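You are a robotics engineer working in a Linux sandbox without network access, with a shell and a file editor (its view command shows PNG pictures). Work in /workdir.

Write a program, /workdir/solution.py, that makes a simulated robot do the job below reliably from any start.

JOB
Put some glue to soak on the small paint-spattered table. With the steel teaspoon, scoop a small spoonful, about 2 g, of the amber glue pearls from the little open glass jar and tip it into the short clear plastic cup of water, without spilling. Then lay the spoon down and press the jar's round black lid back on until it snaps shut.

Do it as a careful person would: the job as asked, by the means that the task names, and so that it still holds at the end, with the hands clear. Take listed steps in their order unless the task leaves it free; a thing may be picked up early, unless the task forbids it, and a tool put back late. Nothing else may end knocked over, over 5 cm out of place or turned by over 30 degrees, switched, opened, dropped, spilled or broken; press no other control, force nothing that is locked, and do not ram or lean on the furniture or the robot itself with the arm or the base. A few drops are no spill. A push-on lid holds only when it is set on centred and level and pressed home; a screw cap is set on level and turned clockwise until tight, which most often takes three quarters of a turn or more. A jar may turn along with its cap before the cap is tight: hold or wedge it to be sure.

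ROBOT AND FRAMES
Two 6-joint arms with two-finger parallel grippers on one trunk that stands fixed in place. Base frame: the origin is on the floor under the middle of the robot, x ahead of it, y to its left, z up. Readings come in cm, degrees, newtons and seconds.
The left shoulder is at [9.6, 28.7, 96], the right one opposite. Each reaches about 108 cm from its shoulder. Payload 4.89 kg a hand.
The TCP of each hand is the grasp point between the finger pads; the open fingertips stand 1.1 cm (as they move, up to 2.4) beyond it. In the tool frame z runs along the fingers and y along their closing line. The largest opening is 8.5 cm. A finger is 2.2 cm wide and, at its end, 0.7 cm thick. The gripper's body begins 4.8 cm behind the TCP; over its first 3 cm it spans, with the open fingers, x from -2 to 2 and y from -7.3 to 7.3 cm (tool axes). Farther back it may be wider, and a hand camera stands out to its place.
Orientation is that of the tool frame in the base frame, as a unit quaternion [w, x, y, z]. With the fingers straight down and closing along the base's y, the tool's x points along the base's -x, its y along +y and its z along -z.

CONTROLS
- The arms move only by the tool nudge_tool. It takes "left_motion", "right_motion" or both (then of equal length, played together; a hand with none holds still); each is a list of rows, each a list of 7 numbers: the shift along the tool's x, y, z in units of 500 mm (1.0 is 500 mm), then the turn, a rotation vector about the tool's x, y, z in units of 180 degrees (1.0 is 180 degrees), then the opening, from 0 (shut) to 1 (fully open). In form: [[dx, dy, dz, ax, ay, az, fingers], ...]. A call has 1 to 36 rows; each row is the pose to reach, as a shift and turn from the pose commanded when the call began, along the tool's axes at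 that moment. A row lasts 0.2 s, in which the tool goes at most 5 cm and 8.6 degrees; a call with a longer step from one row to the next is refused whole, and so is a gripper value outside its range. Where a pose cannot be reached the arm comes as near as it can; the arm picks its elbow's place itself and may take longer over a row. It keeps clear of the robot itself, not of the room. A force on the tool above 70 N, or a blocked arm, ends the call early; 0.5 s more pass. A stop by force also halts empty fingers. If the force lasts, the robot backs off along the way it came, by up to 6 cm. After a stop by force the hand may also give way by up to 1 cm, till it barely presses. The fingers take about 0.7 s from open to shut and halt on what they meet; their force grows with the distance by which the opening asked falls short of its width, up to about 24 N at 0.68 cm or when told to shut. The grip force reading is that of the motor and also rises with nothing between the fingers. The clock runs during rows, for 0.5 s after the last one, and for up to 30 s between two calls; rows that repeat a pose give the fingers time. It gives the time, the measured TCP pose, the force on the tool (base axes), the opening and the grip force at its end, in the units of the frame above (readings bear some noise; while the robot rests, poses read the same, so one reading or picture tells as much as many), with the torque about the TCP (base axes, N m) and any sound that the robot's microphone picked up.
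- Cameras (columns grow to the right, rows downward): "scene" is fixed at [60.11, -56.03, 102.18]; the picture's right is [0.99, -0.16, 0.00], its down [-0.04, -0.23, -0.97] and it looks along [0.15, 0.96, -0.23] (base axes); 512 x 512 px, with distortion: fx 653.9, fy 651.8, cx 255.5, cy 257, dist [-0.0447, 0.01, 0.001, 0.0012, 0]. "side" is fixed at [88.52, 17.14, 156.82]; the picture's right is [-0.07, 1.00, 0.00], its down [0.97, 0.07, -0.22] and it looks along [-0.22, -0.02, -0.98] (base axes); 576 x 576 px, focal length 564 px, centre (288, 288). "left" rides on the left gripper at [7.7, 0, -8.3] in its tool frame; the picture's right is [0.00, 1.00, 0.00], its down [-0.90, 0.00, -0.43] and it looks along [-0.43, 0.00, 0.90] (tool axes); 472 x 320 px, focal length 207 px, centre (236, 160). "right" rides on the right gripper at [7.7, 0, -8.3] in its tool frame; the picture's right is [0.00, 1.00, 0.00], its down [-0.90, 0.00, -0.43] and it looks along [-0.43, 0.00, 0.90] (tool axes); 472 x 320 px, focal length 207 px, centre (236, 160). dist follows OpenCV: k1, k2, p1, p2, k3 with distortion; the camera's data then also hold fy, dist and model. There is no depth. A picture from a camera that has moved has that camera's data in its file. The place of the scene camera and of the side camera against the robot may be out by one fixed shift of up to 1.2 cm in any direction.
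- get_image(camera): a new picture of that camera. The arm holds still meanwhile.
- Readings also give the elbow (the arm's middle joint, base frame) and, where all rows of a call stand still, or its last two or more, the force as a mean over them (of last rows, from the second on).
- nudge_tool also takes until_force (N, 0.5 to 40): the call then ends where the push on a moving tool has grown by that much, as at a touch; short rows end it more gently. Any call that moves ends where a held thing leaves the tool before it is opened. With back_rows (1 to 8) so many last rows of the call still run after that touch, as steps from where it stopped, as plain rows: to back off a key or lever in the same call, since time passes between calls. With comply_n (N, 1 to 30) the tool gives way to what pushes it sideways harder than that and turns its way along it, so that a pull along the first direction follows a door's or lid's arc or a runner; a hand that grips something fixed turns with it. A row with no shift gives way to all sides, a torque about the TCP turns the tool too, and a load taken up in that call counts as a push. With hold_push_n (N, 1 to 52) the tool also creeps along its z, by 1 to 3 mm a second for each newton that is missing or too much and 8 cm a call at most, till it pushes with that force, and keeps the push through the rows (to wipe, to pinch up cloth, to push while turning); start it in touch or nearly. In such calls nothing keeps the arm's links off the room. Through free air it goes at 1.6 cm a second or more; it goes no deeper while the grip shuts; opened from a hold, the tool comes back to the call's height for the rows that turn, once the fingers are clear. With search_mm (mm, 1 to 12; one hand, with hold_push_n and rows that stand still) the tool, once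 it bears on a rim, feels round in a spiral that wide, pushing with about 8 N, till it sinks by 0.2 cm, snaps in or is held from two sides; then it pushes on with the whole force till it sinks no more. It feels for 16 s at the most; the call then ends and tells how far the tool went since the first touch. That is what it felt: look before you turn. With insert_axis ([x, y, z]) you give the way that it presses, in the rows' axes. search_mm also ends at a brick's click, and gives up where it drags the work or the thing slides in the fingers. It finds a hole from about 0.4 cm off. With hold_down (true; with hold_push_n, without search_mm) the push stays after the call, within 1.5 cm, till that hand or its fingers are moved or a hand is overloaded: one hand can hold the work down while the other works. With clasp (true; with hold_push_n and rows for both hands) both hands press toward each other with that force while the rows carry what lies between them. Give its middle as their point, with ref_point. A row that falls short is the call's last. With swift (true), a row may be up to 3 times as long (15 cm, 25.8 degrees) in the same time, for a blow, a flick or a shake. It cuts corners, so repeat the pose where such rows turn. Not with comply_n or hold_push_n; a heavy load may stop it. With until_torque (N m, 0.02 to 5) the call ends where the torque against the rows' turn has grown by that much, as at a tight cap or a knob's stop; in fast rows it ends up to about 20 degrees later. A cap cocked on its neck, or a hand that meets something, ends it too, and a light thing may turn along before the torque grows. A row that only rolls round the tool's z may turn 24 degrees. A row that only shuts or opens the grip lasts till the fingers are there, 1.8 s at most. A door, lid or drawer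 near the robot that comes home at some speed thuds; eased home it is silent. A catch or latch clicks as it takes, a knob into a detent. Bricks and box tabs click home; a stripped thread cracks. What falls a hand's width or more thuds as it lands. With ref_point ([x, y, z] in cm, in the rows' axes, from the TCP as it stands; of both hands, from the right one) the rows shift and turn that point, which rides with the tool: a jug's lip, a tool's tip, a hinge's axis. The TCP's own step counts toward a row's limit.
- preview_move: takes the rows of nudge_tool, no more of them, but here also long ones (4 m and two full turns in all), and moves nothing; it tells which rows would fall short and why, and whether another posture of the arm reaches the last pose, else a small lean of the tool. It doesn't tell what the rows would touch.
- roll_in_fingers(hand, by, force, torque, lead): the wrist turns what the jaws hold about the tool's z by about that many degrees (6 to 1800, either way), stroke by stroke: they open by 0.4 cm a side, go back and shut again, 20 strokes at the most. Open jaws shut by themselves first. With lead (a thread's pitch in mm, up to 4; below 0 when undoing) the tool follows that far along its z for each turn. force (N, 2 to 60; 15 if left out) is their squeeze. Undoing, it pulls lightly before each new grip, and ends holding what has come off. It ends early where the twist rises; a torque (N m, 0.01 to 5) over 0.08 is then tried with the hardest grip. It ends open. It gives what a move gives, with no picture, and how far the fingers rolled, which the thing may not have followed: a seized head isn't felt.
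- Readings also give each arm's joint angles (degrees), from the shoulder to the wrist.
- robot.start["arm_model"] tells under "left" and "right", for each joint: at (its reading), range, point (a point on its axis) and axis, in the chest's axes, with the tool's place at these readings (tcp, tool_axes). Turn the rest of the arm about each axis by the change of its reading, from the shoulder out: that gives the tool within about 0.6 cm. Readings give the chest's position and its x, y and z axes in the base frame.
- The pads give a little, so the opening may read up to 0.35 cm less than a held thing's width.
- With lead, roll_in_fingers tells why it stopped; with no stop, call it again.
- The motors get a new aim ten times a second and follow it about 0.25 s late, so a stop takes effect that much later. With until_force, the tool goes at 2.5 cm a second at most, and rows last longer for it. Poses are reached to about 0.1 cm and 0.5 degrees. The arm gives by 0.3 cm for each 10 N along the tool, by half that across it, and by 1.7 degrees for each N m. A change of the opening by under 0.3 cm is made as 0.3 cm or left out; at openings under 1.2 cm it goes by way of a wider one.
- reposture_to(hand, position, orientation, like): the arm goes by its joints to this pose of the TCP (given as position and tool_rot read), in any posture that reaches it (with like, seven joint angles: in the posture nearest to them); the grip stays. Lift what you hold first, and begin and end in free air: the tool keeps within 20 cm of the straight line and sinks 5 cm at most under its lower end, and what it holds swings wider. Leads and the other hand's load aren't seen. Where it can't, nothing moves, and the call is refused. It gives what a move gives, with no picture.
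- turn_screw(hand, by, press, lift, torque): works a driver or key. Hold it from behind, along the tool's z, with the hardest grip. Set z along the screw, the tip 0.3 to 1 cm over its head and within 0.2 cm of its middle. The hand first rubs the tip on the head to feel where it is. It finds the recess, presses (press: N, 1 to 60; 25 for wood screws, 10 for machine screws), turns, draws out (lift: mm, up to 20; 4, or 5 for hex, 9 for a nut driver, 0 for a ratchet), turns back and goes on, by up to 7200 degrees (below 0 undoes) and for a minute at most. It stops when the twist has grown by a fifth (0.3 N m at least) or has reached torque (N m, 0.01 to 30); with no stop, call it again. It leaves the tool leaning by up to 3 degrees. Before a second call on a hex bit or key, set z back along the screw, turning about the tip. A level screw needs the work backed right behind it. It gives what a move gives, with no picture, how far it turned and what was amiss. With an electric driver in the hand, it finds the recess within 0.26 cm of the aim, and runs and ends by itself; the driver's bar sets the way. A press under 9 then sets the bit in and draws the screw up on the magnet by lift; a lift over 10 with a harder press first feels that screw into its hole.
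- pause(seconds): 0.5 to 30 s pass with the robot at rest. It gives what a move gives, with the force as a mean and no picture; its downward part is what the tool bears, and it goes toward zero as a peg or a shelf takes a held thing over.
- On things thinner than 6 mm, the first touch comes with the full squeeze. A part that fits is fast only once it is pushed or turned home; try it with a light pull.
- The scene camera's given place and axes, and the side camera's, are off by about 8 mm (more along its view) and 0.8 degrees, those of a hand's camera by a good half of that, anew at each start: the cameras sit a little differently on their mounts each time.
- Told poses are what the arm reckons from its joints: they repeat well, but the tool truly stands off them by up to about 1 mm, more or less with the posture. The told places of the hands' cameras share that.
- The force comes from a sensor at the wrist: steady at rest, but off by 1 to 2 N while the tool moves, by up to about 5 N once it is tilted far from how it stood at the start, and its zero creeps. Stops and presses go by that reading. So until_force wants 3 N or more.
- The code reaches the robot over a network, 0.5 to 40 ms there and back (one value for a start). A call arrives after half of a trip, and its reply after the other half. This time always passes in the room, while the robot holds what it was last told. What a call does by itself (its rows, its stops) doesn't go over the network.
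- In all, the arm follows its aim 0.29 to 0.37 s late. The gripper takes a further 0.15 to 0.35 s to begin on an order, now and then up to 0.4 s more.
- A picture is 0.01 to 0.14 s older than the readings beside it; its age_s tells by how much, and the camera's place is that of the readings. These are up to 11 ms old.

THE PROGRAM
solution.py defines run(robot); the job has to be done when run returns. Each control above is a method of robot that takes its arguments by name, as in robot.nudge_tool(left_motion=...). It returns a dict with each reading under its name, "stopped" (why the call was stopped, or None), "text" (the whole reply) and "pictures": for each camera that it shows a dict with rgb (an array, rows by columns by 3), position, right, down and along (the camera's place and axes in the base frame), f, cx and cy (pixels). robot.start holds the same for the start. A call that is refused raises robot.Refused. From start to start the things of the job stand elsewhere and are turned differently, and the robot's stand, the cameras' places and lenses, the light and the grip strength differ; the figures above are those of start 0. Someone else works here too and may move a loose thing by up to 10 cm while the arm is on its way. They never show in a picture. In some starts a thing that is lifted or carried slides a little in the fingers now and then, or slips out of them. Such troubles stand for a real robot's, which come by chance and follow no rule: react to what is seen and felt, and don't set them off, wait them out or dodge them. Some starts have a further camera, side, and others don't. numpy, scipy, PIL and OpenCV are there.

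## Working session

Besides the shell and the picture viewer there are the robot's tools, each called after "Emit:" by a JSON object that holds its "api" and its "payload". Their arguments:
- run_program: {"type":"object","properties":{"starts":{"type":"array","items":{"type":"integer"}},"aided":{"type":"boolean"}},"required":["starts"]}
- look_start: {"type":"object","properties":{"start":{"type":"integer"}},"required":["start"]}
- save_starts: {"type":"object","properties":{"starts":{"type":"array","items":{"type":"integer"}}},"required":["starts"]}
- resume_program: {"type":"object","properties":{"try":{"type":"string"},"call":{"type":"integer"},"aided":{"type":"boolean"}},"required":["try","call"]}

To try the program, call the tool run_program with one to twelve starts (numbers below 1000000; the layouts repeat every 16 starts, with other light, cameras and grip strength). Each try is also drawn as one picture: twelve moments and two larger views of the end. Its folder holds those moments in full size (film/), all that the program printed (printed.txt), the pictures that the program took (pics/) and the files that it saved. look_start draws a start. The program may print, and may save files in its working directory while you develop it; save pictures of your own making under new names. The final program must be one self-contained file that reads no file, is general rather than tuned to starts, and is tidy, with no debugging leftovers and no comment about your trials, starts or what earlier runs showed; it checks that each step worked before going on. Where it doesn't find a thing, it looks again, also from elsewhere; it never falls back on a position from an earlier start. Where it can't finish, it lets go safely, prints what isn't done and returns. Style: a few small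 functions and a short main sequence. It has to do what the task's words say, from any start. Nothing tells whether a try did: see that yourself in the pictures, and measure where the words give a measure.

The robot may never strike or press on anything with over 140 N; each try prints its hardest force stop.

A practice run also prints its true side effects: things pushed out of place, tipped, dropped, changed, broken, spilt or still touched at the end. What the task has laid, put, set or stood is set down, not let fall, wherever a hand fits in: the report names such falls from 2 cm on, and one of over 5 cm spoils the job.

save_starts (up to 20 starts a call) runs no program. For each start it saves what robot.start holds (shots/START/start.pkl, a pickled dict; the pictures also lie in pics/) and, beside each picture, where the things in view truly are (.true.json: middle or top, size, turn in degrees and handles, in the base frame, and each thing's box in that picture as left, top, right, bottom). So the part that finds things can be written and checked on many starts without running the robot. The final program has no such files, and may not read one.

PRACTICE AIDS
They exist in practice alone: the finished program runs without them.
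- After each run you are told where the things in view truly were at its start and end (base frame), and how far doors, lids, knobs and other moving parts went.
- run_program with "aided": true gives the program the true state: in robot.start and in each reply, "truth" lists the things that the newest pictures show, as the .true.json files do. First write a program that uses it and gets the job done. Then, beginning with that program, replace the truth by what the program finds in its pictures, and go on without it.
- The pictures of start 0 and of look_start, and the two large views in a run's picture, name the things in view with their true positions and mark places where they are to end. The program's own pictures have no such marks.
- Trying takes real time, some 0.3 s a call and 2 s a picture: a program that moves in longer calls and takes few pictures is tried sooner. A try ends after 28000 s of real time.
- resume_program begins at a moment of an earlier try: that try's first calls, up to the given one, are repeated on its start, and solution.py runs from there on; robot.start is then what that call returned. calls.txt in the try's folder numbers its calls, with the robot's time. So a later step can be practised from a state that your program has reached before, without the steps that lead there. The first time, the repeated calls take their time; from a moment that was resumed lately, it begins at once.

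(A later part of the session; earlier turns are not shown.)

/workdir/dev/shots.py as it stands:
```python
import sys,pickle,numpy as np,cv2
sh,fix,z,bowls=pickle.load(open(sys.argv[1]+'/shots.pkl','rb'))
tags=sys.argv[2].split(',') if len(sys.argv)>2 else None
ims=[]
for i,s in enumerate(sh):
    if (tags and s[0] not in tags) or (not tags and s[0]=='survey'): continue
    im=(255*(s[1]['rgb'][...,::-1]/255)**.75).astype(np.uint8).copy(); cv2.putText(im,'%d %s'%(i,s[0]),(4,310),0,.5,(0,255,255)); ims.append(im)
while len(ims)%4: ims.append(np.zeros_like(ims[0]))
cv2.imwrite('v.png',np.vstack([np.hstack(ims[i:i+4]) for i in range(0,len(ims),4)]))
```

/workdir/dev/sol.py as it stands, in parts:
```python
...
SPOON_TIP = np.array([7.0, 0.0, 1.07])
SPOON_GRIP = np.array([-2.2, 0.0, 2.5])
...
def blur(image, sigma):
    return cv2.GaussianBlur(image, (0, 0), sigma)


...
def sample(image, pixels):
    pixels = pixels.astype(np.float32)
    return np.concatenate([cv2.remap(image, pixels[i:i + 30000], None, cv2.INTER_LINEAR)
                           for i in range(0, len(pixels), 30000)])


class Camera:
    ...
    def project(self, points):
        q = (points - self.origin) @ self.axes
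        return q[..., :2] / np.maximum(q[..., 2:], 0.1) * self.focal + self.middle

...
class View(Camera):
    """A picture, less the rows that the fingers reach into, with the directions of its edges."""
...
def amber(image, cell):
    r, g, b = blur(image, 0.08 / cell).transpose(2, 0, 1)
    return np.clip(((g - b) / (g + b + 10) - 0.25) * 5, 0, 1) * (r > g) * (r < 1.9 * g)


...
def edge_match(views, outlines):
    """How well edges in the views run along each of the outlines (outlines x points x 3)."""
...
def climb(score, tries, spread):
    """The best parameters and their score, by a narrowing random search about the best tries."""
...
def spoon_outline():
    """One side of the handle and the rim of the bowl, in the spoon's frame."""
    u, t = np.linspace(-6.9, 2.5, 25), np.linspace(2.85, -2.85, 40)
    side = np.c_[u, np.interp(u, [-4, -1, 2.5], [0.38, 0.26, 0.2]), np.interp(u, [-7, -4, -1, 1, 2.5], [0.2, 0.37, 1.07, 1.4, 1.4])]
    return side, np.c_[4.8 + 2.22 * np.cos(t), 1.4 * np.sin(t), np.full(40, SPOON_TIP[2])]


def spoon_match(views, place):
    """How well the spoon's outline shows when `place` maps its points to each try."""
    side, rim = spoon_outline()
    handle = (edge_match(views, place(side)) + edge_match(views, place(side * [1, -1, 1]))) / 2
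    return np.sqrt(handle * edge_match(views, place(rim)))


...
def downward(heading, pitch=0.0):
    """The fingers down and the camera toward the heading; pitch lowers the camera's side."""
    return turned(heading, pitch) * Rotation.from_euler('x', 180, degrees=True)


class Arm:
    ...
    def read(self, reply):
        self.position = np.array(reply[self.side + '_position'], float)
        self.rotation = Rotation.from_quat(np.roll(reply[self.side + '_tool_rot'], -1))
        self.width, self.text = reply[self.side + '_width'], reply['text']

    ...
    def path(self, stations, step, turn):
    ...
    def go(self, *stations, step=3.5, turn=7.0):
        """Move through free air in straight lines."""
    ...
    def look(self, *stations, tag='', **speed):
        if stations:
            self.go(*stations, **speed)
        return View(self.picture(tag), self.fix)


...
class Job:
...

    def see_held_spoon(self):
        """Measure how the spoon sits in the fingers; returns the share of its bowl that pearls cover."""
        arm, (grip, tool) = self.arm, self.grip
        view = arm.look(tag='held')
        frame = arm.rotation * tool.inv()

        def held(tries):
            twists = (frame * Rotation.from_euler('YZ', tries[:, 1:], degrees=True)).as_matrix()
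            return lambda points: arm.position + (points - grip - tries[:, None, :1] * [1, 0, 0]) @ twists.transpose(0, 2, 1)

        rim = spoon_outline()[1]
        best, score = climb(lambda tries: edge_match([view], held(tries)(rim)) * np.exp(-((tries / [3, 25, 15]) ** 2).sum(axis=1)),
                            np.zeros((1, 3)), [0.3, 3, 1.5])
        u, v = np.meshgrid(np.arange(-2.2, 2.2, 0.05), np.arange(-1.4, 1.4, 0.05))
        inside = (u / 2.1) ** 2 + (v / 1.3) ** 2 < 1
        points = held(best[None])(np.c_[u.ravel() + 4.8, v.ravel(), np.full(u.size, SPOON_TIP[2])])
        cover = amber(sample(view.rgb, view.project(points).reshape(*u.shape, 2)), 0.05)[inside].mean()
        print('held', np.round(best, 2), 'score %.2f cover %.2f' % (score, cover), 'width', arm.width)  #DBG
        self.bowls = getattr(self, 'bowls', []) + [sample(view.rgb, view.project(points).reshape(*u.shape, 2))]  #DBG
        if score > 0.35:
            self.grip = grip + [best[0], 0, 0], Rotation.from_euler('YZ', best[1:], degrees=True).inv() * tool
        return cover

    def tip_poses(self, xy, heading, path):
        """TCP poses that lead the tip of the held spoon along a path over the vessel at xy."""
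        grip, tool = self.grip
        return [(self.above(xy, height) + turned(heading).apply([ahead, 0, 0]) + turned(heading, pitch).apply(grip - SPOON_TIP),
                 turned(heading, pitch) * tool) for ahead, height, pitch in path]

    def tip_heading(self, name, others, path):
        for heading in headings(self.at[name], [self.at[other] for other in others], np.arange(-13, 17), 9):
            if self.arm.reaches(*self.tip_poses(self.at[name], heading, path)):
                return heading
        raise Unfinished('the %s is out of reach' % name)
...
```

Emit:
{"api": "resume_program", "payload": {"try": "runs/012_start32", "call": 69, "aided": true}}

```text
start 32: the program ran to its end; ended at 127 s after 8 calls; force stops 0; side effects: none; picture: runs/013_start32/film.png
truly, at the start (base frame, cm): teaspoon middle [87.2, 32.5, 67.1], turned 25.0 degrees; glue pearls jar middle [77.7, 21.0, 68.5], turned -48.0 degrees; plastic water cup middle [78.0, 11.0, 69.9], turned -90.0 degrees; square-headed lily slat middle [60.6, 65.9, 98.2], turned 0.0 degrees; coppered lily slat middle [52.5, 65.9, 97.9], turned 0.0 degrees; pale lily slat middle [69.1, 65.9, 98.1], turned 0.0 degrees; water lily slat middle [44.5, 65.9, 97.9], turned 0.0 degrees; grape slat middle [77.9, 65.9, 98.0], turned 0.0 degrees; paint rag middle [78.3, 45.6, 67.9], its own corners [[70.0, 44.1, 65.7], [83.7, 41.1, 66.4], [86.0, 46.0, 66.4], [73.0, 49.4, 66.1]], 36% lying open; laurel slat middle [36.8, 65.8, 97.6], turned 0.0 degrees; rinsing mug middle [86.0, 52.4, 69.6], turned 135.0 degrees; plastic palette middle [89.3, 37.0, 66.2], turned -90.0 degrees
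truly, at the end (base frame, cm): teaspoon middle [87.2, 32.3, 67.1], turned 25.0 degrees; glue pearls jar middle [77.7, 21.0, 68.5], turned -48.0 degrees; plastic water cup middle [78.0, 11.0, 69.9], turned -90.0 degrees; glue pearls lid middle [93.0, 19.0, 66.6], turned -90.0 degrees; plastic palette middle [89.4, 36.9, 66.2], turned -90.0 degrees; fine brush middle [100.9, 17.7, 66.2], turned 94.0 degrees; fine brush middle [102.8, 15.4, 66.4], turned 87.0 degrees; fine brush middle [104.3, 14.9, 66.3], turned 87.0 degrees; fine brush middle [105.5, 13.2, 66.3], turned 87.0 degrees; violet pot lid middle [109.6, 19.7, 73.6], turned -91.0 degrees; green earth pot lid middle [109.6, 25.6, 73.6], turned -88.0 degrees; paint rag middle [78.3, 45.6, 67.9], its own corners [[70.0, 44.0, 65.7], [83.7, 41.1, 66.4], [86.0, 46.0, 66.4], [73.0, 49.4, 66.1]], 36% lying open; violet paint pot middle [109.6, 19.7, 70.6], turned -91.0 degrees; green earth paint pot middle [109.6, 25.6, 70.6], turned -88.0 degrees; red ochre pot lid middle [109.6, 13.7, 73.6], turned -89.0 degrees; red ochre paint pot middle [109.6, 13.7, 70.6], turned -89.0 degrees
```

```bash
cd /workdir; python3 dev/shots.py $(ls -d runs/* | tail -1)
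```

```text
(no output)
```

View /workdir/v.png

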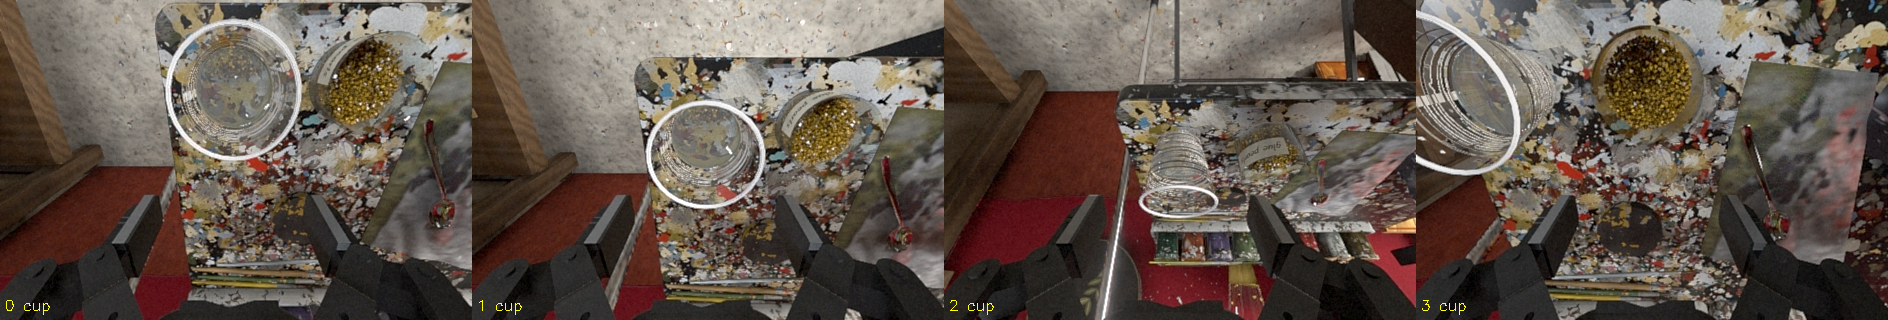

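```bash
cd /workdir; python3 - <<'E'
import pickle,cv2,numpy as np
sh=pickle.load(open('runs/013_start32/shots.pkl','rb'))[0]
a=sh[0][1]['rgb'][30:150,175:295,::-1]; b=sh[1][1]['rgb'][85:205,175:295,::-1]
cv2.imwrite('v.png',cv2.resize(np.hstack([a,b]),None,fx=7,fy=7,interpolation=cv2.INTER_CUBIC))
E
```

```text
(no output)
```

View /workdir/v.png

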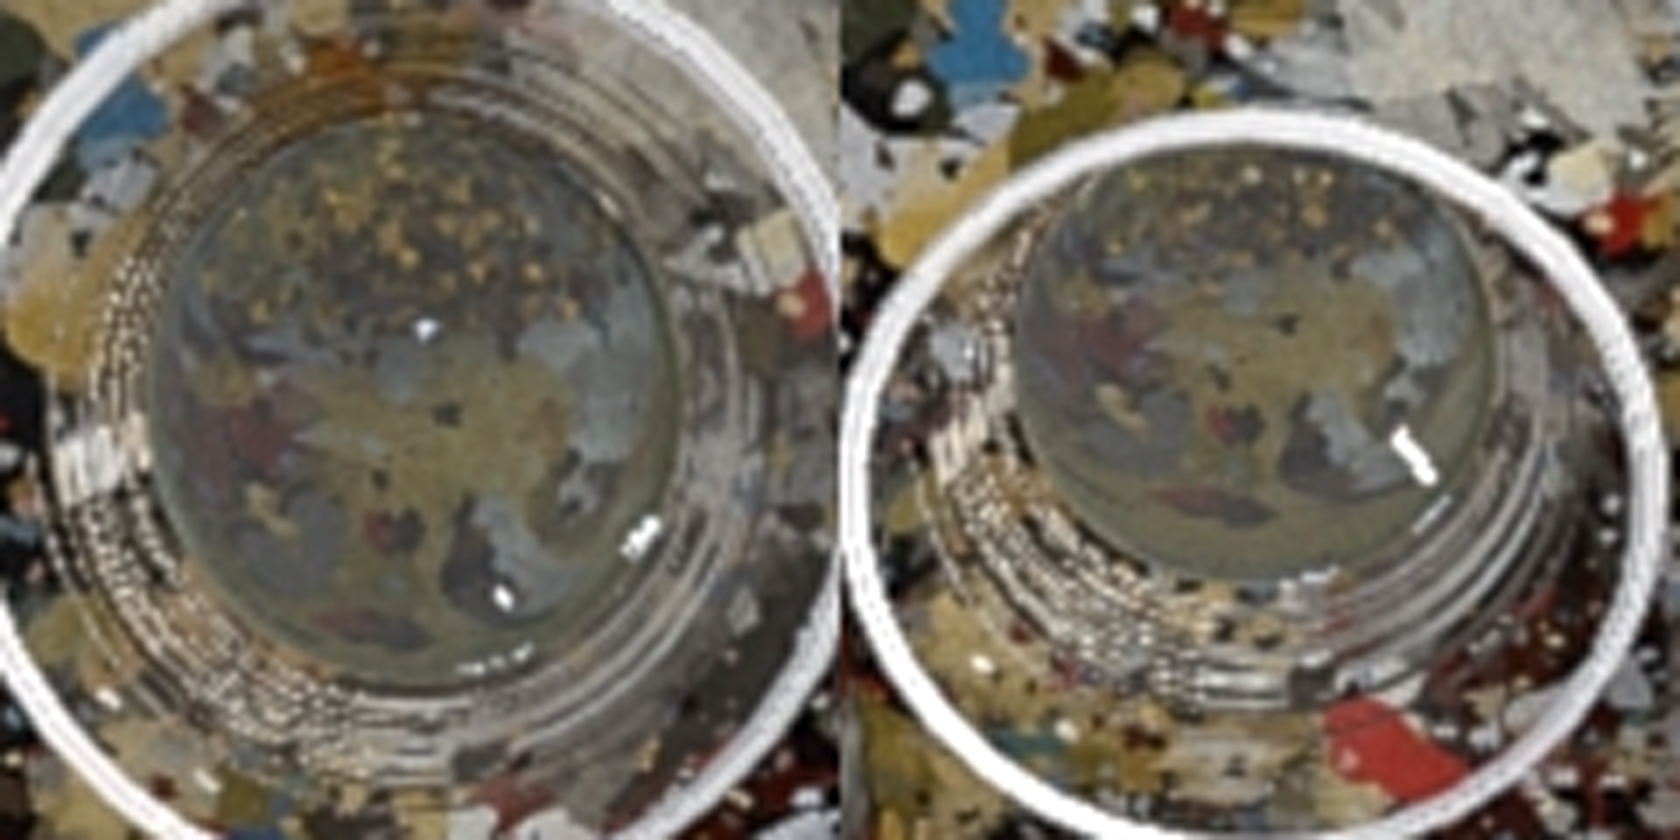

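```bash
cd /workdir; cat dev/count.py; cat > dev/e1.py <<'E'

def run(robot):
    job = Job(robot); arm = job.arm
    arm.go((np.array([80., 16, 80]), downward(180)))
    r = robot.get_image(camera='left')
    print([t for t in r['truth'] if 'glue' in t['name'] or 'cup' in t['name']], list(r))
E
cat dev/sol.py dev/e1.py > solution.py
```

```text
import sys; sys.path.insert(0,'dev')
import meas
from meas import *
sh=pickle.load(open('runs/008_start0/shots.pkl','rb'))
print([s[0] for s in sh])
def orth(p,o,a,b,res=60):
    A,B=np.meshgrid(np.arange(a[0],a[1],1/res),np.arange(b[0],b[1],1/res))
    uv=proj(p,np.array(o)+A[...,None]*[0,1,0]+B[...,None]*[1,0,0]).astype(np.float32)
    im=cv2.remap(p['rgb'],uv[...,0],uv[...,1],cv2.INTER_CUBIC)[...,::-1].copy()
    return np.clip(255*(im/160)**.8,0,255).astype(np.uint8)
ims=[orth(sh[i][1],[80,27,66.5],(0,16),(0,13)) for i in (7,10,11,12)]
cv2.imwrite('v.png',np.vstack([np.hstack(ims[:2]),np.hstack(ims[2:])]))
```

Emit:
{"api": "resume_program", "payload": {"try": "runs/012_start32", "call": 69, "aided": true}}

```text
start 32: the program ran to its end; ended at 121 s after 2 calls; force stops 0; side effects: none; picture: runs/014_start32/film.png
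truly, at the start (base frame, cm): teaspoon middle [87.2, 32.5, 67.1], turned 25.0 degrees; glue pearls jar middle [77.7, 21.0, 68.5], turned -48.0 degrees; plastic water cup middle [78.0, 11.0, 69.9], turned -90.0 degrees; square-headed lily slat middle [60.6, 65.9, 98.2], turned 0.0 degrees; coppered lily slat middle [52.5, 65.9, 97.9], turned 0.0 degrees; pale lily slat middle [69.1, 65.9, 98.1], turned 0.0 degrees; water lily slat middle [44.5, 65.9, 97.9], turned 0.0 degrees; grape slat middle [77.9, 65.9, 98.0], turned 0.0 degrees; paint rag middle [78.3, 45.6, 67.9], its own corners [[70.0, 44.1, 65.7], [83.7, 41.1, 66.4], [86.0, 46.0, 66.4], [73.0, 49.4, 66.1]], 36% lying open; laurel slat middle [36.8, 65.8, 97.6], turned 0.0 degrees; rinsing mug middle [86.0, 52.4, 69.6], turned 135.0 degrees; plastic palette middle [89.3, 37.0, 66.2], turned -90.0 degrees
truly, at the end (base frame, cm): teaspoon middle [87.2, 32.3, 67.1], turned 25.0 degrees; glue pearls jar middle [77.7, 21.0, 68.5], turned -48.0 degrees; plastic water cup middle [78.0, 11.0, 69.9], turned -90.0 degrees; glue pearls lid middle [93.0, 19.0, 66.6], turned -90.0 degrees; fine brush middle [100.9, 17.7, 66.2], turned 94.0 degrees; plastic palette middle [89.4, 36.9, 66.2], turned -90.0 degrees; fine brush middle [102.8, 15.4, 66.4], turned 87.0 degrees; fine brush middle [104.3, 14.9, 66.3], turned 87.0 degrees; fine brush middle [105.5, 13.2, 66.3], turned 87.0 degrees; red ochre pot lid middle [109.6, 13.7, 73.6], turned -89.0 degrees; violet pot lid middle [109.6, 19.7, 73.6], turned -91.0 degrees; fine brush middle [110.6, 13.4, 74.2], turned 95.0 degrees; red ochre paint pot middle [109.6, 13.7, 70.6], turned -89.0 degrees; dark green pot lid middle [109.6, 7.8, 73.6], turned -92.0 degrees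; violet paint pot middle [109.6, 19.7, 70.6], turned -91.0 degrees; green earth pot lid middle [109.6, 25.6, 73.6], turned -88.0 degrees
[{'name': 'glue pearls jar', 'centre': [77.7, 21.0, 68.5], 'size': [6.8, 6.8, 5.0], 'yaw': -48.0, 'tilt': 0, 'foot_top_z': [66.0, 71.0]}, {'name': 'plastic water cup', 'centre': [78.0, 11.0, 69.9], 'size': [7.4, 7.4, 7.8], 'yaw': -90.0, 'tilt': 0, 'foot_top_z': [66.0, 73.8]}, {'name': 'glue pearls lid', 'centre': [93.0, 19.0, 66.6], 'size': [7.3, 7.3, 1.1], 'yaw': -90.0, 'tilt': 0, 'foot_top_z': [66.0, 67.1]}] ['stopped', 'text', 'taken', 'truth', 'pictures']
```

```bash
cd /workdir; python3 - <<'E'
s=open('dev/sol.py').read()
s=s.replace("""        rim = spoon_outline()[1]
        best, score = climb(lambda tries: edge_match([view], held(tries)(rim)) * np.exp(-((tries / [3, 25, 15]) ** 2).sum(axis=1)),
                            np.zeros((1, 3)), [0.3, 3, 1.5])
""","""        best, score = climb(lambda tries: spoon_match([view], held(tries)) * np.exp(-((tries / [3, 25, 10]) ** 2).sum(axis=1)),
                            np.zeros((1, 3)), [0.3, 3, 1.0])
""")
open('dev/sol.py','w').write(s)
E
cat > dev/e2.py <<'E'

def run(robot):
    job = Job(robot); arm = job.arm
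    arm.fix = np.r_[.2, .12, -.6, np.radians([.12, 0, 0])]; job.table = 66.06
    arm.opening = 0; job.grip = SPOON_GRIP + [-.14, 0, 0], downward(0, -8.3 - 1.6)
    job.see_held_spoon()
    jar = np.array([77.65, 20.93]); P = lambda path, xy=jar: job.tip_poses(xy, 180, path)
    for theta, spot in zip((27, 32, 37, 42), ((83, 31), (83, 38), (90, 31), (90, 38))):
        arm.go(*P([(0, 11, 30), (-.3, 7, 60)]))
        arm.go(*P([(-.3, 1.3, 60)]), step=.5)
        arm.go(*P([(1.0, 1.1, 50), (2.4, 1.3, 38), (2.4, 2.8, 27), (1.5, 4.0, 22), (0.5, 4.0, 22)]), step=.5, turn=2.5)
        arm.go(*P([(0.5, 4.0, theta)]), turn=1.5)
        arm.go(*P([(0.5, 4.0, theta), (.5, 7, 15), (3, 10, 15)]), step=1, turn=3)
        spot = np.array(spot)
        arm.go(*P([(2, 10, 15)], np.array([82, 32])), step=1.5)
        job.see_held_spoon()
        arm.go(*P([(2, 6, 25), (2, 1.2, 30)], spot), step=1.5)
        arm.go(*P([(2, 1.0, 40), (0, 0.9, 52), (-2, .9, 62), (-2.5, 1.2, 75)], spot), step=.4, turn=2.5)
        arm.go(*P([(0, 9, 50)], spot))
        arm.look((np.r_[spot + [4, 4], 76], downward(180, 10)), tag='count')
    pickle.dump((job.arm.shots, job.arm.fix, job.table, job.bowls), open('shots.pkl', 'wb'))
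E
cat dev/sol.py dev/e2.py > solution.py
```

```text
(no output)
```

Emit:
{"api": "resume_program", "payload": {"try": "runs/012_start32", "call": 45, "aided": true}}

```text
start 32: the program ran to its end; ended at 190 s after 49 calls; force stops 0; side effects: spilled 12 ml or g; spoon is still touched; something was spilt; picture: runs/015_start32/film.png
truly, at the start (base frame, cm): teaspoon middle [87.2, 32.5, 67.1], turned 25.0 degrees; glue pearls jar middle [77.7, 21.0, 68.5], turned -48.0 degrees; plastic water cup middle [78.0, 11.0, 69.9], turned -90.0 degrees; square-headed lily slat middle [60.6, 65.9, 98.2], turned 0.0 degrees; coppered lily slat middle [52.5, 65.9, 97.9], turned 0.0 degrees; pale lily slat middle [69.1, 65.9, 98.1], turned 0.0 degrees; water lily slat middle [44.5, 65.9, 97.9], turned 0.0 degrees; grape slat middle [77.9, 65.9, 98.0], turned 0.0 degrees; paint rag middle [78.3, 45.6, 67.9], its own corners [[70.0, 44.1, 65.7], [83.7, 41.1, 66.4], [86.0, 46.0, 66.4], [73.0, 49.4, 66.1]], 36% lying open; laurel slat middle [36.8, 65.8, 97.6], turned 0.0 degrees; rinsing mug middle [86.0, 52.4, 69.6], turned 135.0 degrees; plastic palette middle [89.3, 37.0, 66.2], turned -90.0 degrees
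truly, at the end (base frame, cm): teaspoon middle [92.3, 42.0, 73.6], turned 180.0 degrees; glue pearls jar middle [78.1, 21.1, 68.5], turned -53.0 degrees; plastic water cup middle [78.0, 11.0, 69.9], turned -90.0 degrees; plastic palette middle [89.4, 36.9, 66.2], turned -90.0 degrees; rinsing mug middle [86.0, 52.4, 69.6], turned 135.0 degrees; white pot lid middle [109.6, 45.2, 73.6], turned -91.0 degrees; wicker basket middle [109.2, 41.1, 79.2], turned -88.0 degrees; red paint pot middle [109.6, 39.2, 70.6], turned -89.0 degrees; white paint pot middle [109.6, 45.2, 70.6], turned -91.0 degrees; picture card middle [108.8, 41.8, 84.5], turned -90.0 degrees; fine brush middle [108.0, 37.3, 84.9], turned 77.0 degrees; dark blue pot lid middle [109.6, 33.3, 73.6], turned -92.0 degrees; paint rag middle [78.3, 45.6, 67.9], its own corners [[70.0, 44.1, 65.7], [83.7, 41.1, 66.4], [86.0, 46.0, 66.4], [73.0, 49.4, 66.1]], 36% lying open; dark blue paint pot middle [109.6, 33.3, 70.6], turned -92.0 degrees; raw sienna paint pot middle [109.6, 51.1, 70.6], turned -88.0 degrees; speckled pot tray middle [112.6, 42.2, 67.3], turned -90.0 degrees
held [ 0.04 -1.38  0.75] score 0.52 cover 0.00 width 0.8
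held [-0.03 -2.46  0.11] score 0.59 cover 0.54 width 0.8
held [ 0.05  0.38 -0.21] score 0.58 cover 0.39 width 0.8
held [ 0.06  0.99 -0.04] score 0.50 cover 0.38 width 0.8
held [-0.1   0.94 -0.12] score 0.56 cover 0.30 width 0.8
```

```bash
cd /workdir; python3 dev/shots.py $(ls -d runs/* | tail -1)
```

```text
(no output)
```

View /workdir/v.png

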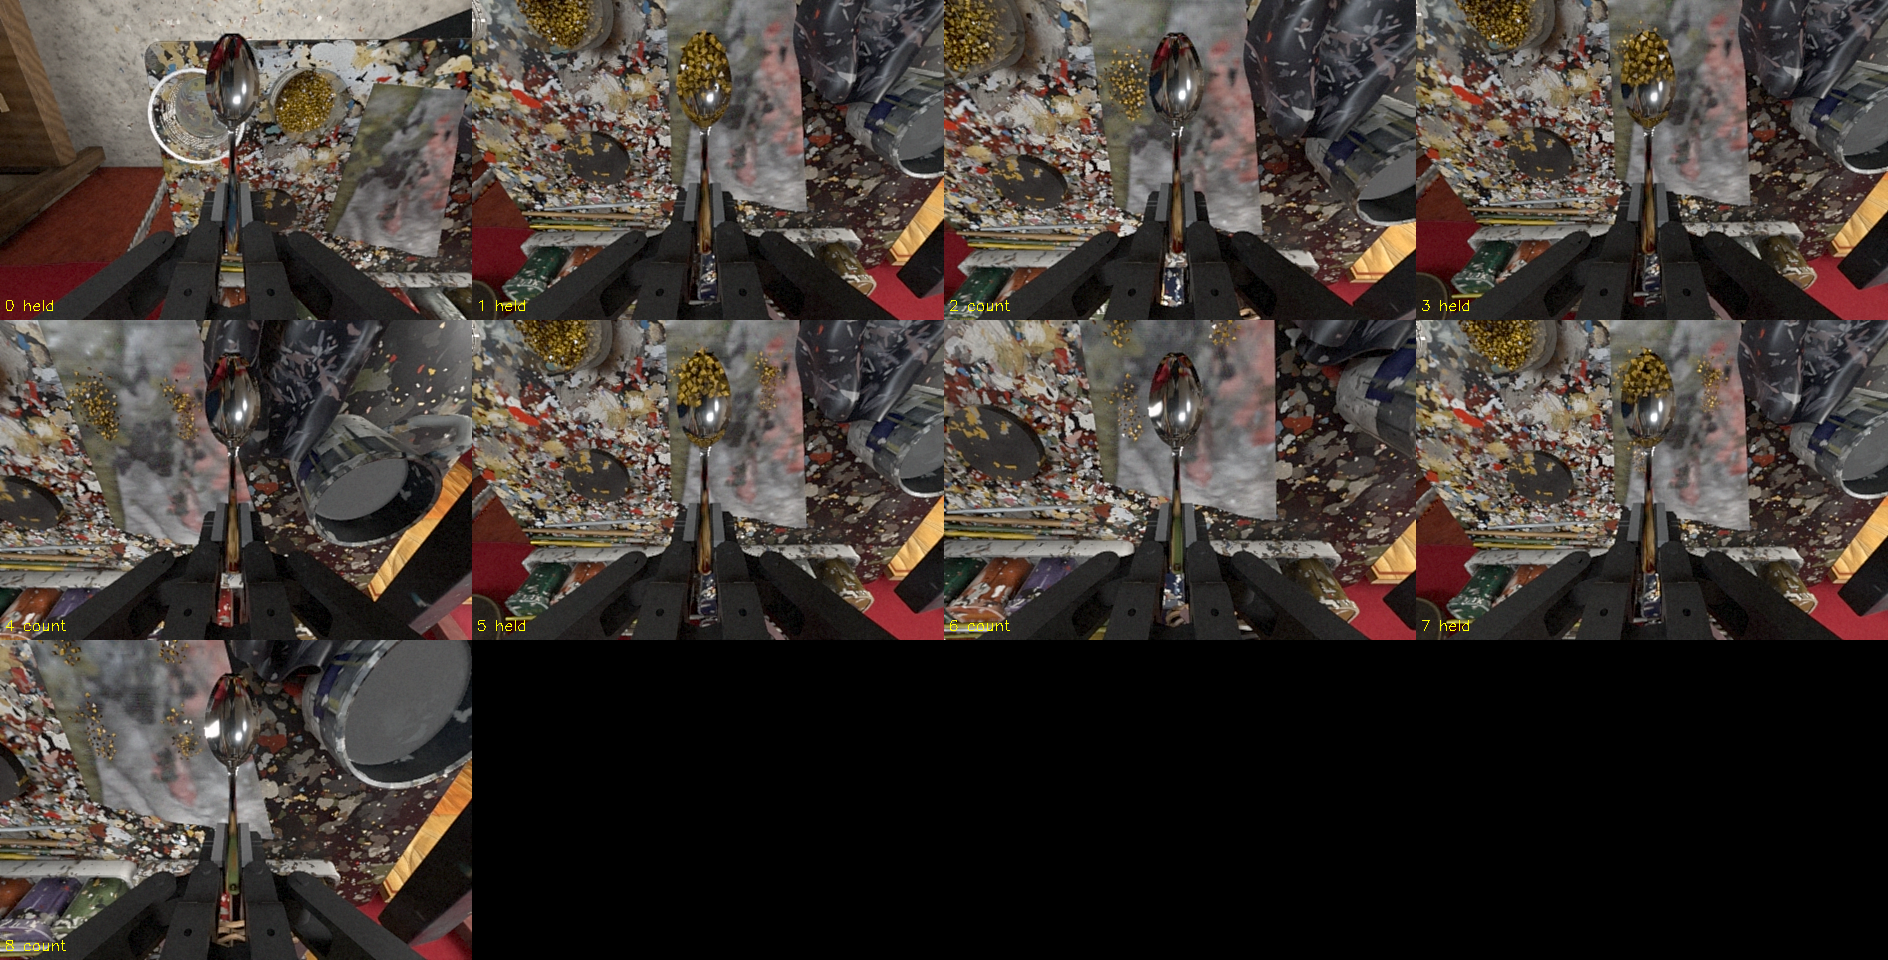

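```bash
cd /workdir; cat > dev/count2.py <<'E'
import sys,pickle; sys.path.insert(0,'dev')
from sol import *
sh,fix,z,bowls=pickle.load(open(sys.argv[1]+'/shots.pkl','rb'))
spots=eval(sys.argv[2]); ims=[]
for s,c in zip([s for s in sh if s[0]=='count'],spots):
    v=View(s[1],fix); X,Y=np.meshgrid(np.arange(-4.5,4.5,.01),np.arange(-2.4,2.4,.01),indexing='ij')
    uv=v.project(np.dstack([X+c[0],Y+c[1],np.full_like(X,66.5)])).astype(np.float32)
    ims.append(np.clip(255*(cv2.remap(s[1]['rgb'],uv,None,cv2.INTER_LANCZOS4)[...,::-1]/170)**.9,0,255).astype(np.uint8))
top=np.hstack(ims)
b=np.hstack([cv2.resize(np.clip(b[...,::-1]*1.5,0,255).astype(np.uint8),(480,305),interpolation=cv2.INTER_CUBIC) for b in bowls[-len(ims):]])
cv2.imwrite('v.png',np.vstack([top,b]))
E
python3 dev/count2.py runs/015_start32 '[(83,31),(83,38),(90,31),(90,38)]'
```

```text
(no output)
```

View /workdir/v.png

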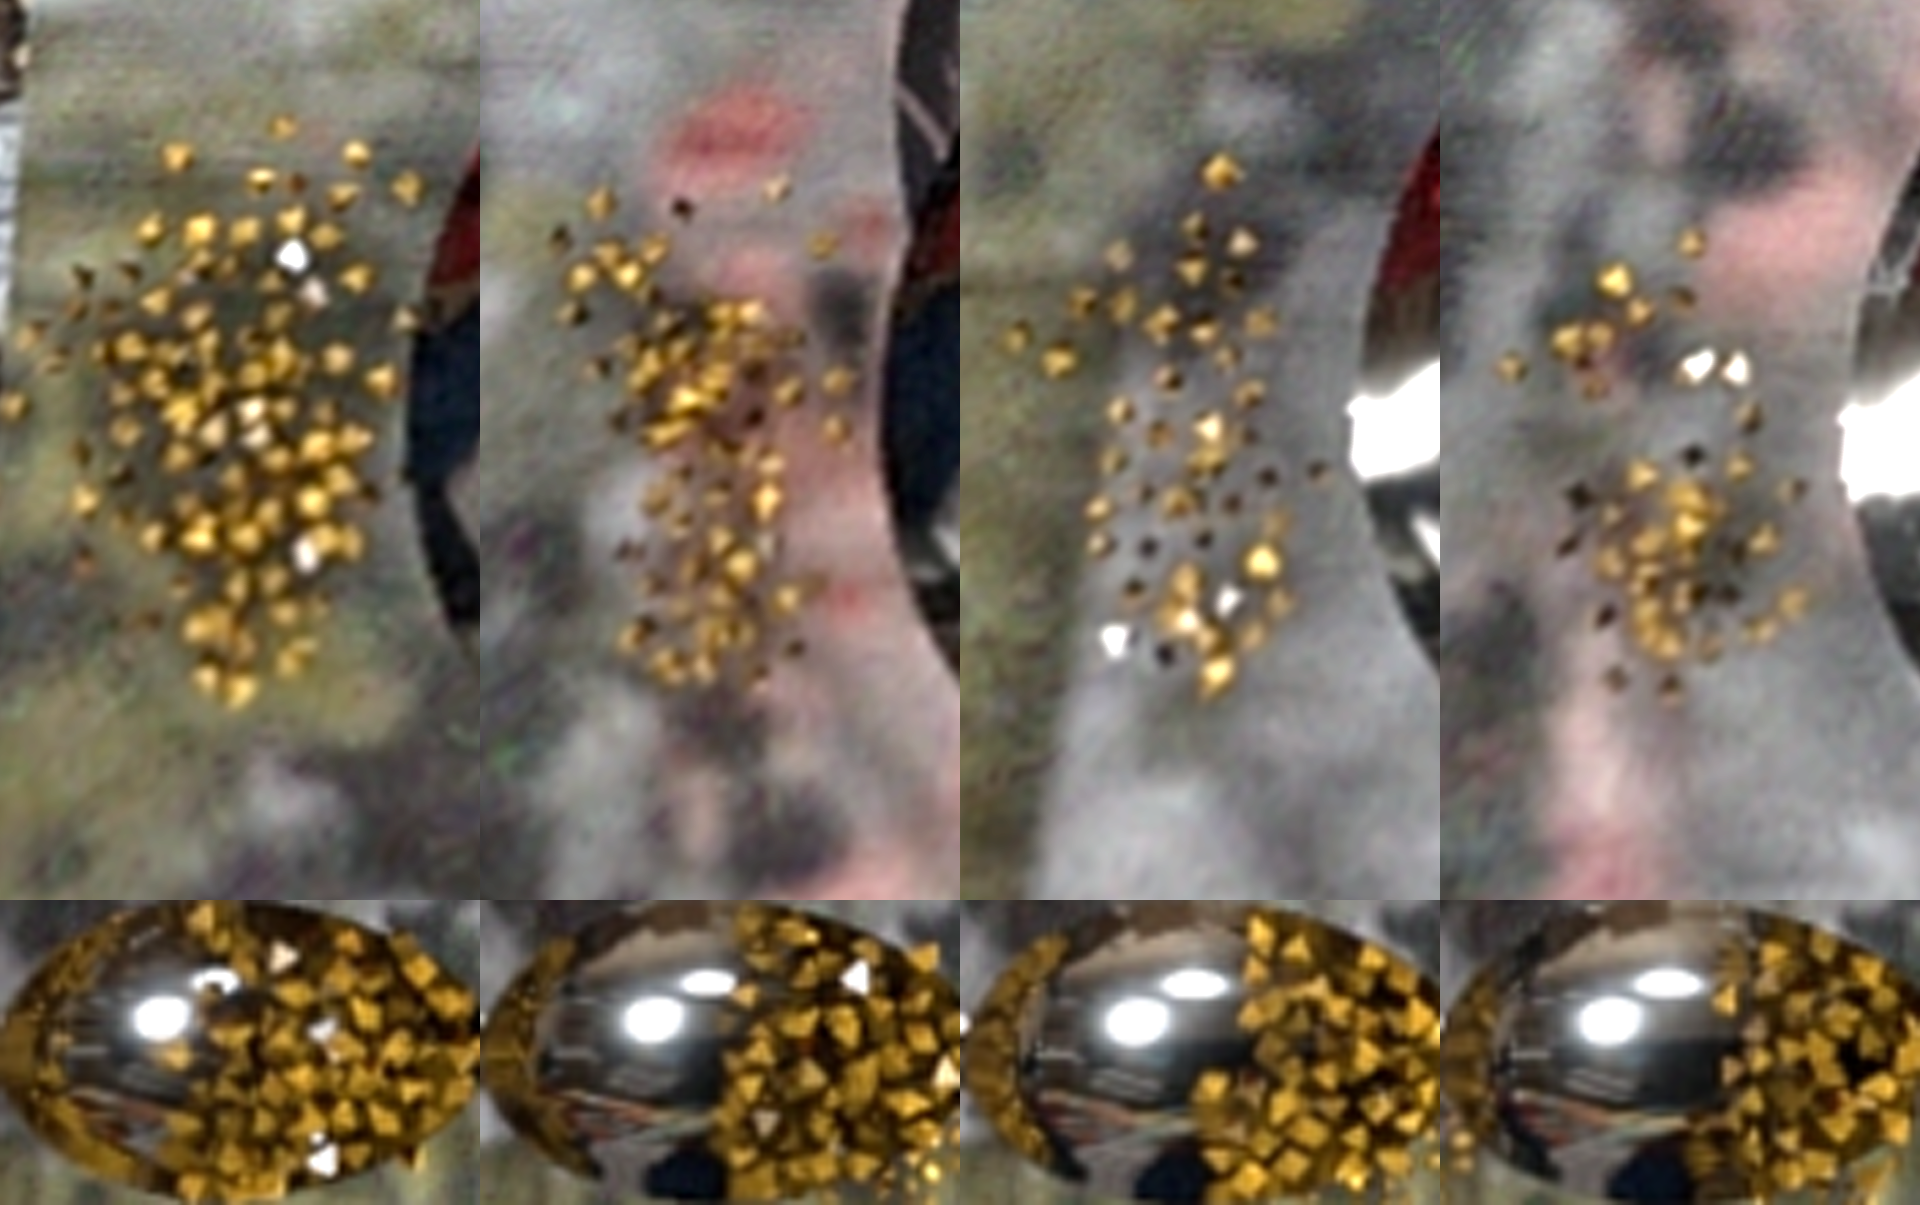

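```bash
cd /workdir; python3 - <<'E'
s=open('dev/sol.py').read()
a=s.index("    def see_held_spoon"); b=s.index("    def tip_poses")
s=s[:a]+'''    def see_held_spoon(self):
        """Measure anew how the spoon sits in the fingers; returns how far from the tip pearls fill its bowl."""
        arm, (grip, tool) = self.arm, self.grip
        view = arm.look(tag='held')

        def held(tries):
            twists = (arm.rotation * tool.inv() * Rotation.from_euler('YZ', tries[:, 1:], degrees=True)).as_matrix()
            return lambda points: arm.position + (points - grip - tries[:, None, :1] * [1, 0, 0]) @ twists.transpose(0, 2, 1)

        def fit(tries):
            side, rim = spoon_outline()
            parts = [rim[:20], rim[20:], side[17:], side[17:] * [1, -1, 1]]
            match = np.average([edge_match([view], held(tries)(part)) for part in parts], axis=0, weights=[2, 2, 1, 1])
            return match * np.exp(-((tries / [4, 40, 12]) ** 2).sum(axis=1))

        unmoved = np.zeros((1, 3))
        slip, score = climb(fit, unmoved, [0.3, 3, 1])
        old = fit(unmoved)[0]  #DBG
        if score > max(0.6, 1.1 * fit(unmoved)[0]):
            self.grip = grip + [slip[0], 0, 0], Rotation.from_euler('YZ', slip[1:], degrees=True).inv() * tool
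        else:
            slip = unmoved[0]
        along, across = np.meshgrid(np.arange(0.2, 3.4, 0.05), np.linspace(-0.6, 0.6, 25))
        points = held(slip[None])(SPOON_TIP + np.c_[-along.ravel(), across.ravel(), np.zeros(along.size)])
        pearls = amber(sample(view.rgb, view.project(points).reshape(*along.shape, 2)), 0.05)
        fill = 3.2 * np.minimum(2 * blur(pearls, 2), 1).mean()
        print('held', np.round(slip, 2), 'score %.2f old %.2f fill %.2f' % (score, old, fill), 'width', arm.width)  #DBG
        u, v = np.meshgrid(np.arange(-2.2, 2.2, 0.05), np.arange(-1.4, 1.4, 0.05))  #DBG
        points = held(slip[None])(np.c_[u.ravel() + 4.8, v.ravel(), np.full(u.size, SPOON_TIP[2])])  #DBG
        self.bowls = getattr(self, 'bowls', []) + [sample(view.rgb, view.project(points).reshape(*u.shape, 2))]  #DBG
        return fill

'''+s[b:]
open('dev/sol.py','w').write(s)
E
cat > dev/t7.py <<'E'
import sys,pickle; sys.path.insert(0,'dev')
from sol import *
class A:
    width=0
    def look(s,tag): return s.v
for r in sys.argv[1:]:
    sh,fix,z,_=pickle.load(open(r+'/shots.pkl','rb'))
    j=Job.__new__(Job); j.arm=a=A(); j.grip=SPOON_GRIP,downward(0,-8.3)
    for s in sh:
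        if s[4]<1.2:
            a.v=View(s[1],fix); a.position,a.rotation=s[2],s[3]; print(s[0],end=' '); j.see_held_spoon()
E
python3 dev/t7.py runs/012_start32 runs/015_start32
cat > dev/e2.py <<'E'

def run(robot):
    job = Job(robot); arm = job.arm
    arm.fix = np.r_[.2, .12, -.6, np.radians([.12, 0, 0])]; job.table = 66.06
    arm.opening = 0; job.grip = SPOON_GRIP + [-.14, 0, 0], downward(0, -8.3 - 1.6)
    job.see_held_spoon()
    jar = np.array([77.65, 20.93]); P = lambda path, xy=jar: job.tip_poses(xy, 180, path)
    for theta, spot in zip((36, 36, 36, 36, 36, 36), ((83, 30.5), (83, 35), (83, 39.5), (90, 30.5), (90, 35), (90, 39.5))):
        arm.go(*P([(0, 11, 30), (-.3, 7, 60)]))
        arm.go(*P([(-.3, 1.3, 60)]), step=.5)
        arm.go(*P([(1.0, 1.1, 50), (2.3, 1.3, 38), (2.3, 2.8, 28), (1.9, 4.0, 26)]), step=.5, turn=2.5)
        arm.go(*P([(1.5, 4.0, theta)]), turn=1.5)
        arm.go(*P([(1.5, 5.5, 25), (2, 9, 12)]), step=1, turn=3)
        job.see_held_spoon()
        spot = np.array(spot)
        arm.go(*P([(2, 10, 15)], np.array([82, 32])), step=1.5)
        job.see_held_spoon()
        arm.go(*P([(2, 6, 25), (2, 1.2, 30)], spot), step=1.5)
        arm.go(*P([(2.3, 1.0, 42), (0, 0.9, 52), (-2, .9, 62), (-2.3, 1.2, 75)], spot), step=.4, turn=2.5)
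        arm.go(*P([(0, 9, 50)], spot))
        arm.look((np.r_[spot + [4, 4], 74], downward(180, 10)), tag='count')
    pickle.dump((job.arm.shots, job.arm.fix, job.table, job.bowls[2::2]), open('shots.pkl', 'wb'))
E
cat dev/sol.py dev/e2.py > solution.py
```

```text
held held [-0.16  1.1   0.8 ] score 1.15 old 0.43 fill 0.00 width 0
jar held [ 0.02  0.07 -0.25] score 0.77 old 0.59 fill 0.00 width 0
jar held [0. 0. 0.] score 0.95 old 0.95 fill 0.00 width 0
cup held [0. 0. 0.] score 0.93 old 0.93 fill 0.00 width 0
held held [0. 0. 0.] score 0.95 old 0.94 fill 0.00 width 0
held held [0. 0. 0.] score 0.57 old 0.51 fill 2.14 width 0
cup held [0. 0. 0.] score 0.96 old 0.88 fill 2.08 width 0
held held [0. 0. 0.] score 0.97 old 0.89 fill 2.10 width 0
held held [0. 0. 0.] score 1.06 old 0.98 fill 0.00 width 0
held held [-0.15  0.87  0.85] score 0.94 old 0.38 fill 0.00 width 0
held held [ 0.02 -3.29 -0.05] score 0.80 old 0.67 fill 2.23 width 0
count held [ 0.11  1.93 -0.52] score 0.81 old 0.52 fill 0.00 width 0
held held [-0.07 -1.19  0.34] score 0.82 old 0.60 fill 1.90 width 0
count held [ 0.11 -0.01 -0.72] score 1.01 old 0.68 fill 0.00 width 0
held held [-0.03  0.42  0.64] score 0.75 old 0.42 fill 1.73 width 0
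count held [-0.06 -1.    0.06] score 0.84 old 0.69 fill 0.00 width 0
held held [-0.02  1.97 -0.19] score 0.84 old 0.63 fill 1.42 width 0
count held [0. 0. 0.] score 0.91 old 0.89 fill 0.00 width 0
```

Emit:
{"api": "resume_program", "payload": {"try": "runs/012_start32", "call": 45, "aided": true}}

```text
start 32: the program ran to its end; ended at 245 s after 79 calls; force stops 0; side effects: spilled 12 ml or g; spoon is still touched; something was spilt; picture: runs/016_start32/film.png
truly, at the start (base frame, cm): teaspoon middle [87.2, 32.5, 67.1], turned 25.0 degrees; glue pearls jar middle [77.7, 21.0, 68.5], turned -48.0 degrees; plastic water cup middle [78.0, 11.0, 69.9], turned -90.0 degrees; square-headed lily slat middle [60.6, 65.9, 98.2], turned 0.0 degrees; coppered lily slat middle [52.5, 65.9, 97.9], turned 0.0 degrees; pale lily slat middle [69.1, 65.9, 98.1], turned 0.0 degrees; water lily slat middle [44.5, 65.9, 97.9], turned 0.0 degrees; grape slat middle [77.9, 65.9, 98.0], turned 0.0 degrees; paint rag middle [78.3, 45.6, 67.9], its own corners [[70.0, 44.1, 65.7], [83.7, 41.1, 66.4], [86.0, 46.0, 66.4], [73.0, 49.4, 66.1]], 36% lying open; laurel slat middle [36.8, 65.8, 97.6], turned 0.0 degrees; rinsing mug middle [86.0, 52.4, 69.6], turned 135.0 degrees; plastic palette middle [89.3, 37.0, 66.2], turned -90.0 degrees
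truly, at the end (base frame, cm): teaspoon middle [92.3, 43.5, 71.5], turned 180.0 degrees; glue pearls jar middle [77.7, 21.0, 68.5], turned -48.0 degrees; plastic water cup middle [78.0, 11.0, 69.9], turned -90.0 degrees; plastic palette middle [89.4, 36.9, 66.2], turned -90.0 degrees; rinsing mug middle [86.0, 52.4, 69.6], turned 135.0 degrees; white pot lid middle [109.6, 45.2, 73.6], turned -91.0 degrees; white paint pot middle [109.6, 45.2, 70.6], turned -91.0 degrees; red paint pot middle [109.6, 39.2, 70.6], turned -89.0 degrees; wicker basket middle [109.2, 41.1, 79.2], turned -88.0 degrees; paint rag middle [78.3, 45.6, 67.9], its own corners [[69.9, 43.8, 65.7], [83.7, 41.2, 66.4], [86.0, 46.0, 66.4], [73.0, 49.4, 66.1]], 36% lying open; raw sienna pot lid middle [109.6, 51.1, 73.6], turned -88.0 degrees; raw sienna paint pot middle [109.6, 51.1, 70.6], turned -88.0 degrees; picture card middle [108.8, 41.8, 84.5], turned -90.0 degrees; dark blue pot lid middle [109.6, 33.3, 73.6], turned -92.0 degrees; dark blue paint pot middle [109.6, 33.3, 70.6], turned -92.0 degrees; speckled pot tray middle [112.6, 42.2, 67.3], turned -90.0 degrees
held [-0.01 -0.52  0.38] score 0.92 old 0.71 fill 0.00 width 0.8
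held [0. 0. 0.] score 0.50 old 0.42 fill 2.00 width 0.8
held [ 0.01 -2.54  0.16] score 0.77 old 0.68 fill 2.03 width 0.8
held [0. 0. 0.] score 0.55 old 0.45 fill 2.14 width 0.8
held [0. 0. 0.] score 0.68 old 0.64 fill 2.15 width 0.8
held [ 0.03  2.17 -0.11] score 0.61 old 0.52 fill 1.39 width 0.8
held [0. 0. 0.] score 0.73 old 0.69 fill 1.43 width 0.8
held [0. 0. 0.] score 0.59 old 0.54 fill 1.08 width 0.8
held [0. 0. 0.] score 0.73 old 0.72 fill 1.05 width 0.8
held [0. 0. 0.] score 0.59 old 0.43 fill 1.00 width 0.8
held [-0.21  5.73  0.69] score 0.73 old 0.60 fill 0.85 width 0.8
held [-0.43 -2.47  0.77] score 0.67 old 0.36 fill 0.54 width 0.8
held [ 0.32  3.4  -0.39] score 0.74 old 0.42 fill 0.08 width 0.8
```

```bash
cd /workdir; python3 dev/count2.py $(ls -d runs/* | tail -1) '((83, 30.5), (83, 35), (83, 39.5), (90, 30.5), (90, 35), (90, 39.5))'; python3 -c "
import cv2; im=cv2.imread('v.png'); cv2.imwrite('v.png',cv2.resize(im,None,fx=.68,fy=.68,interpolation=cv2.INTER_AREA))"
```

```text
(no output)
```

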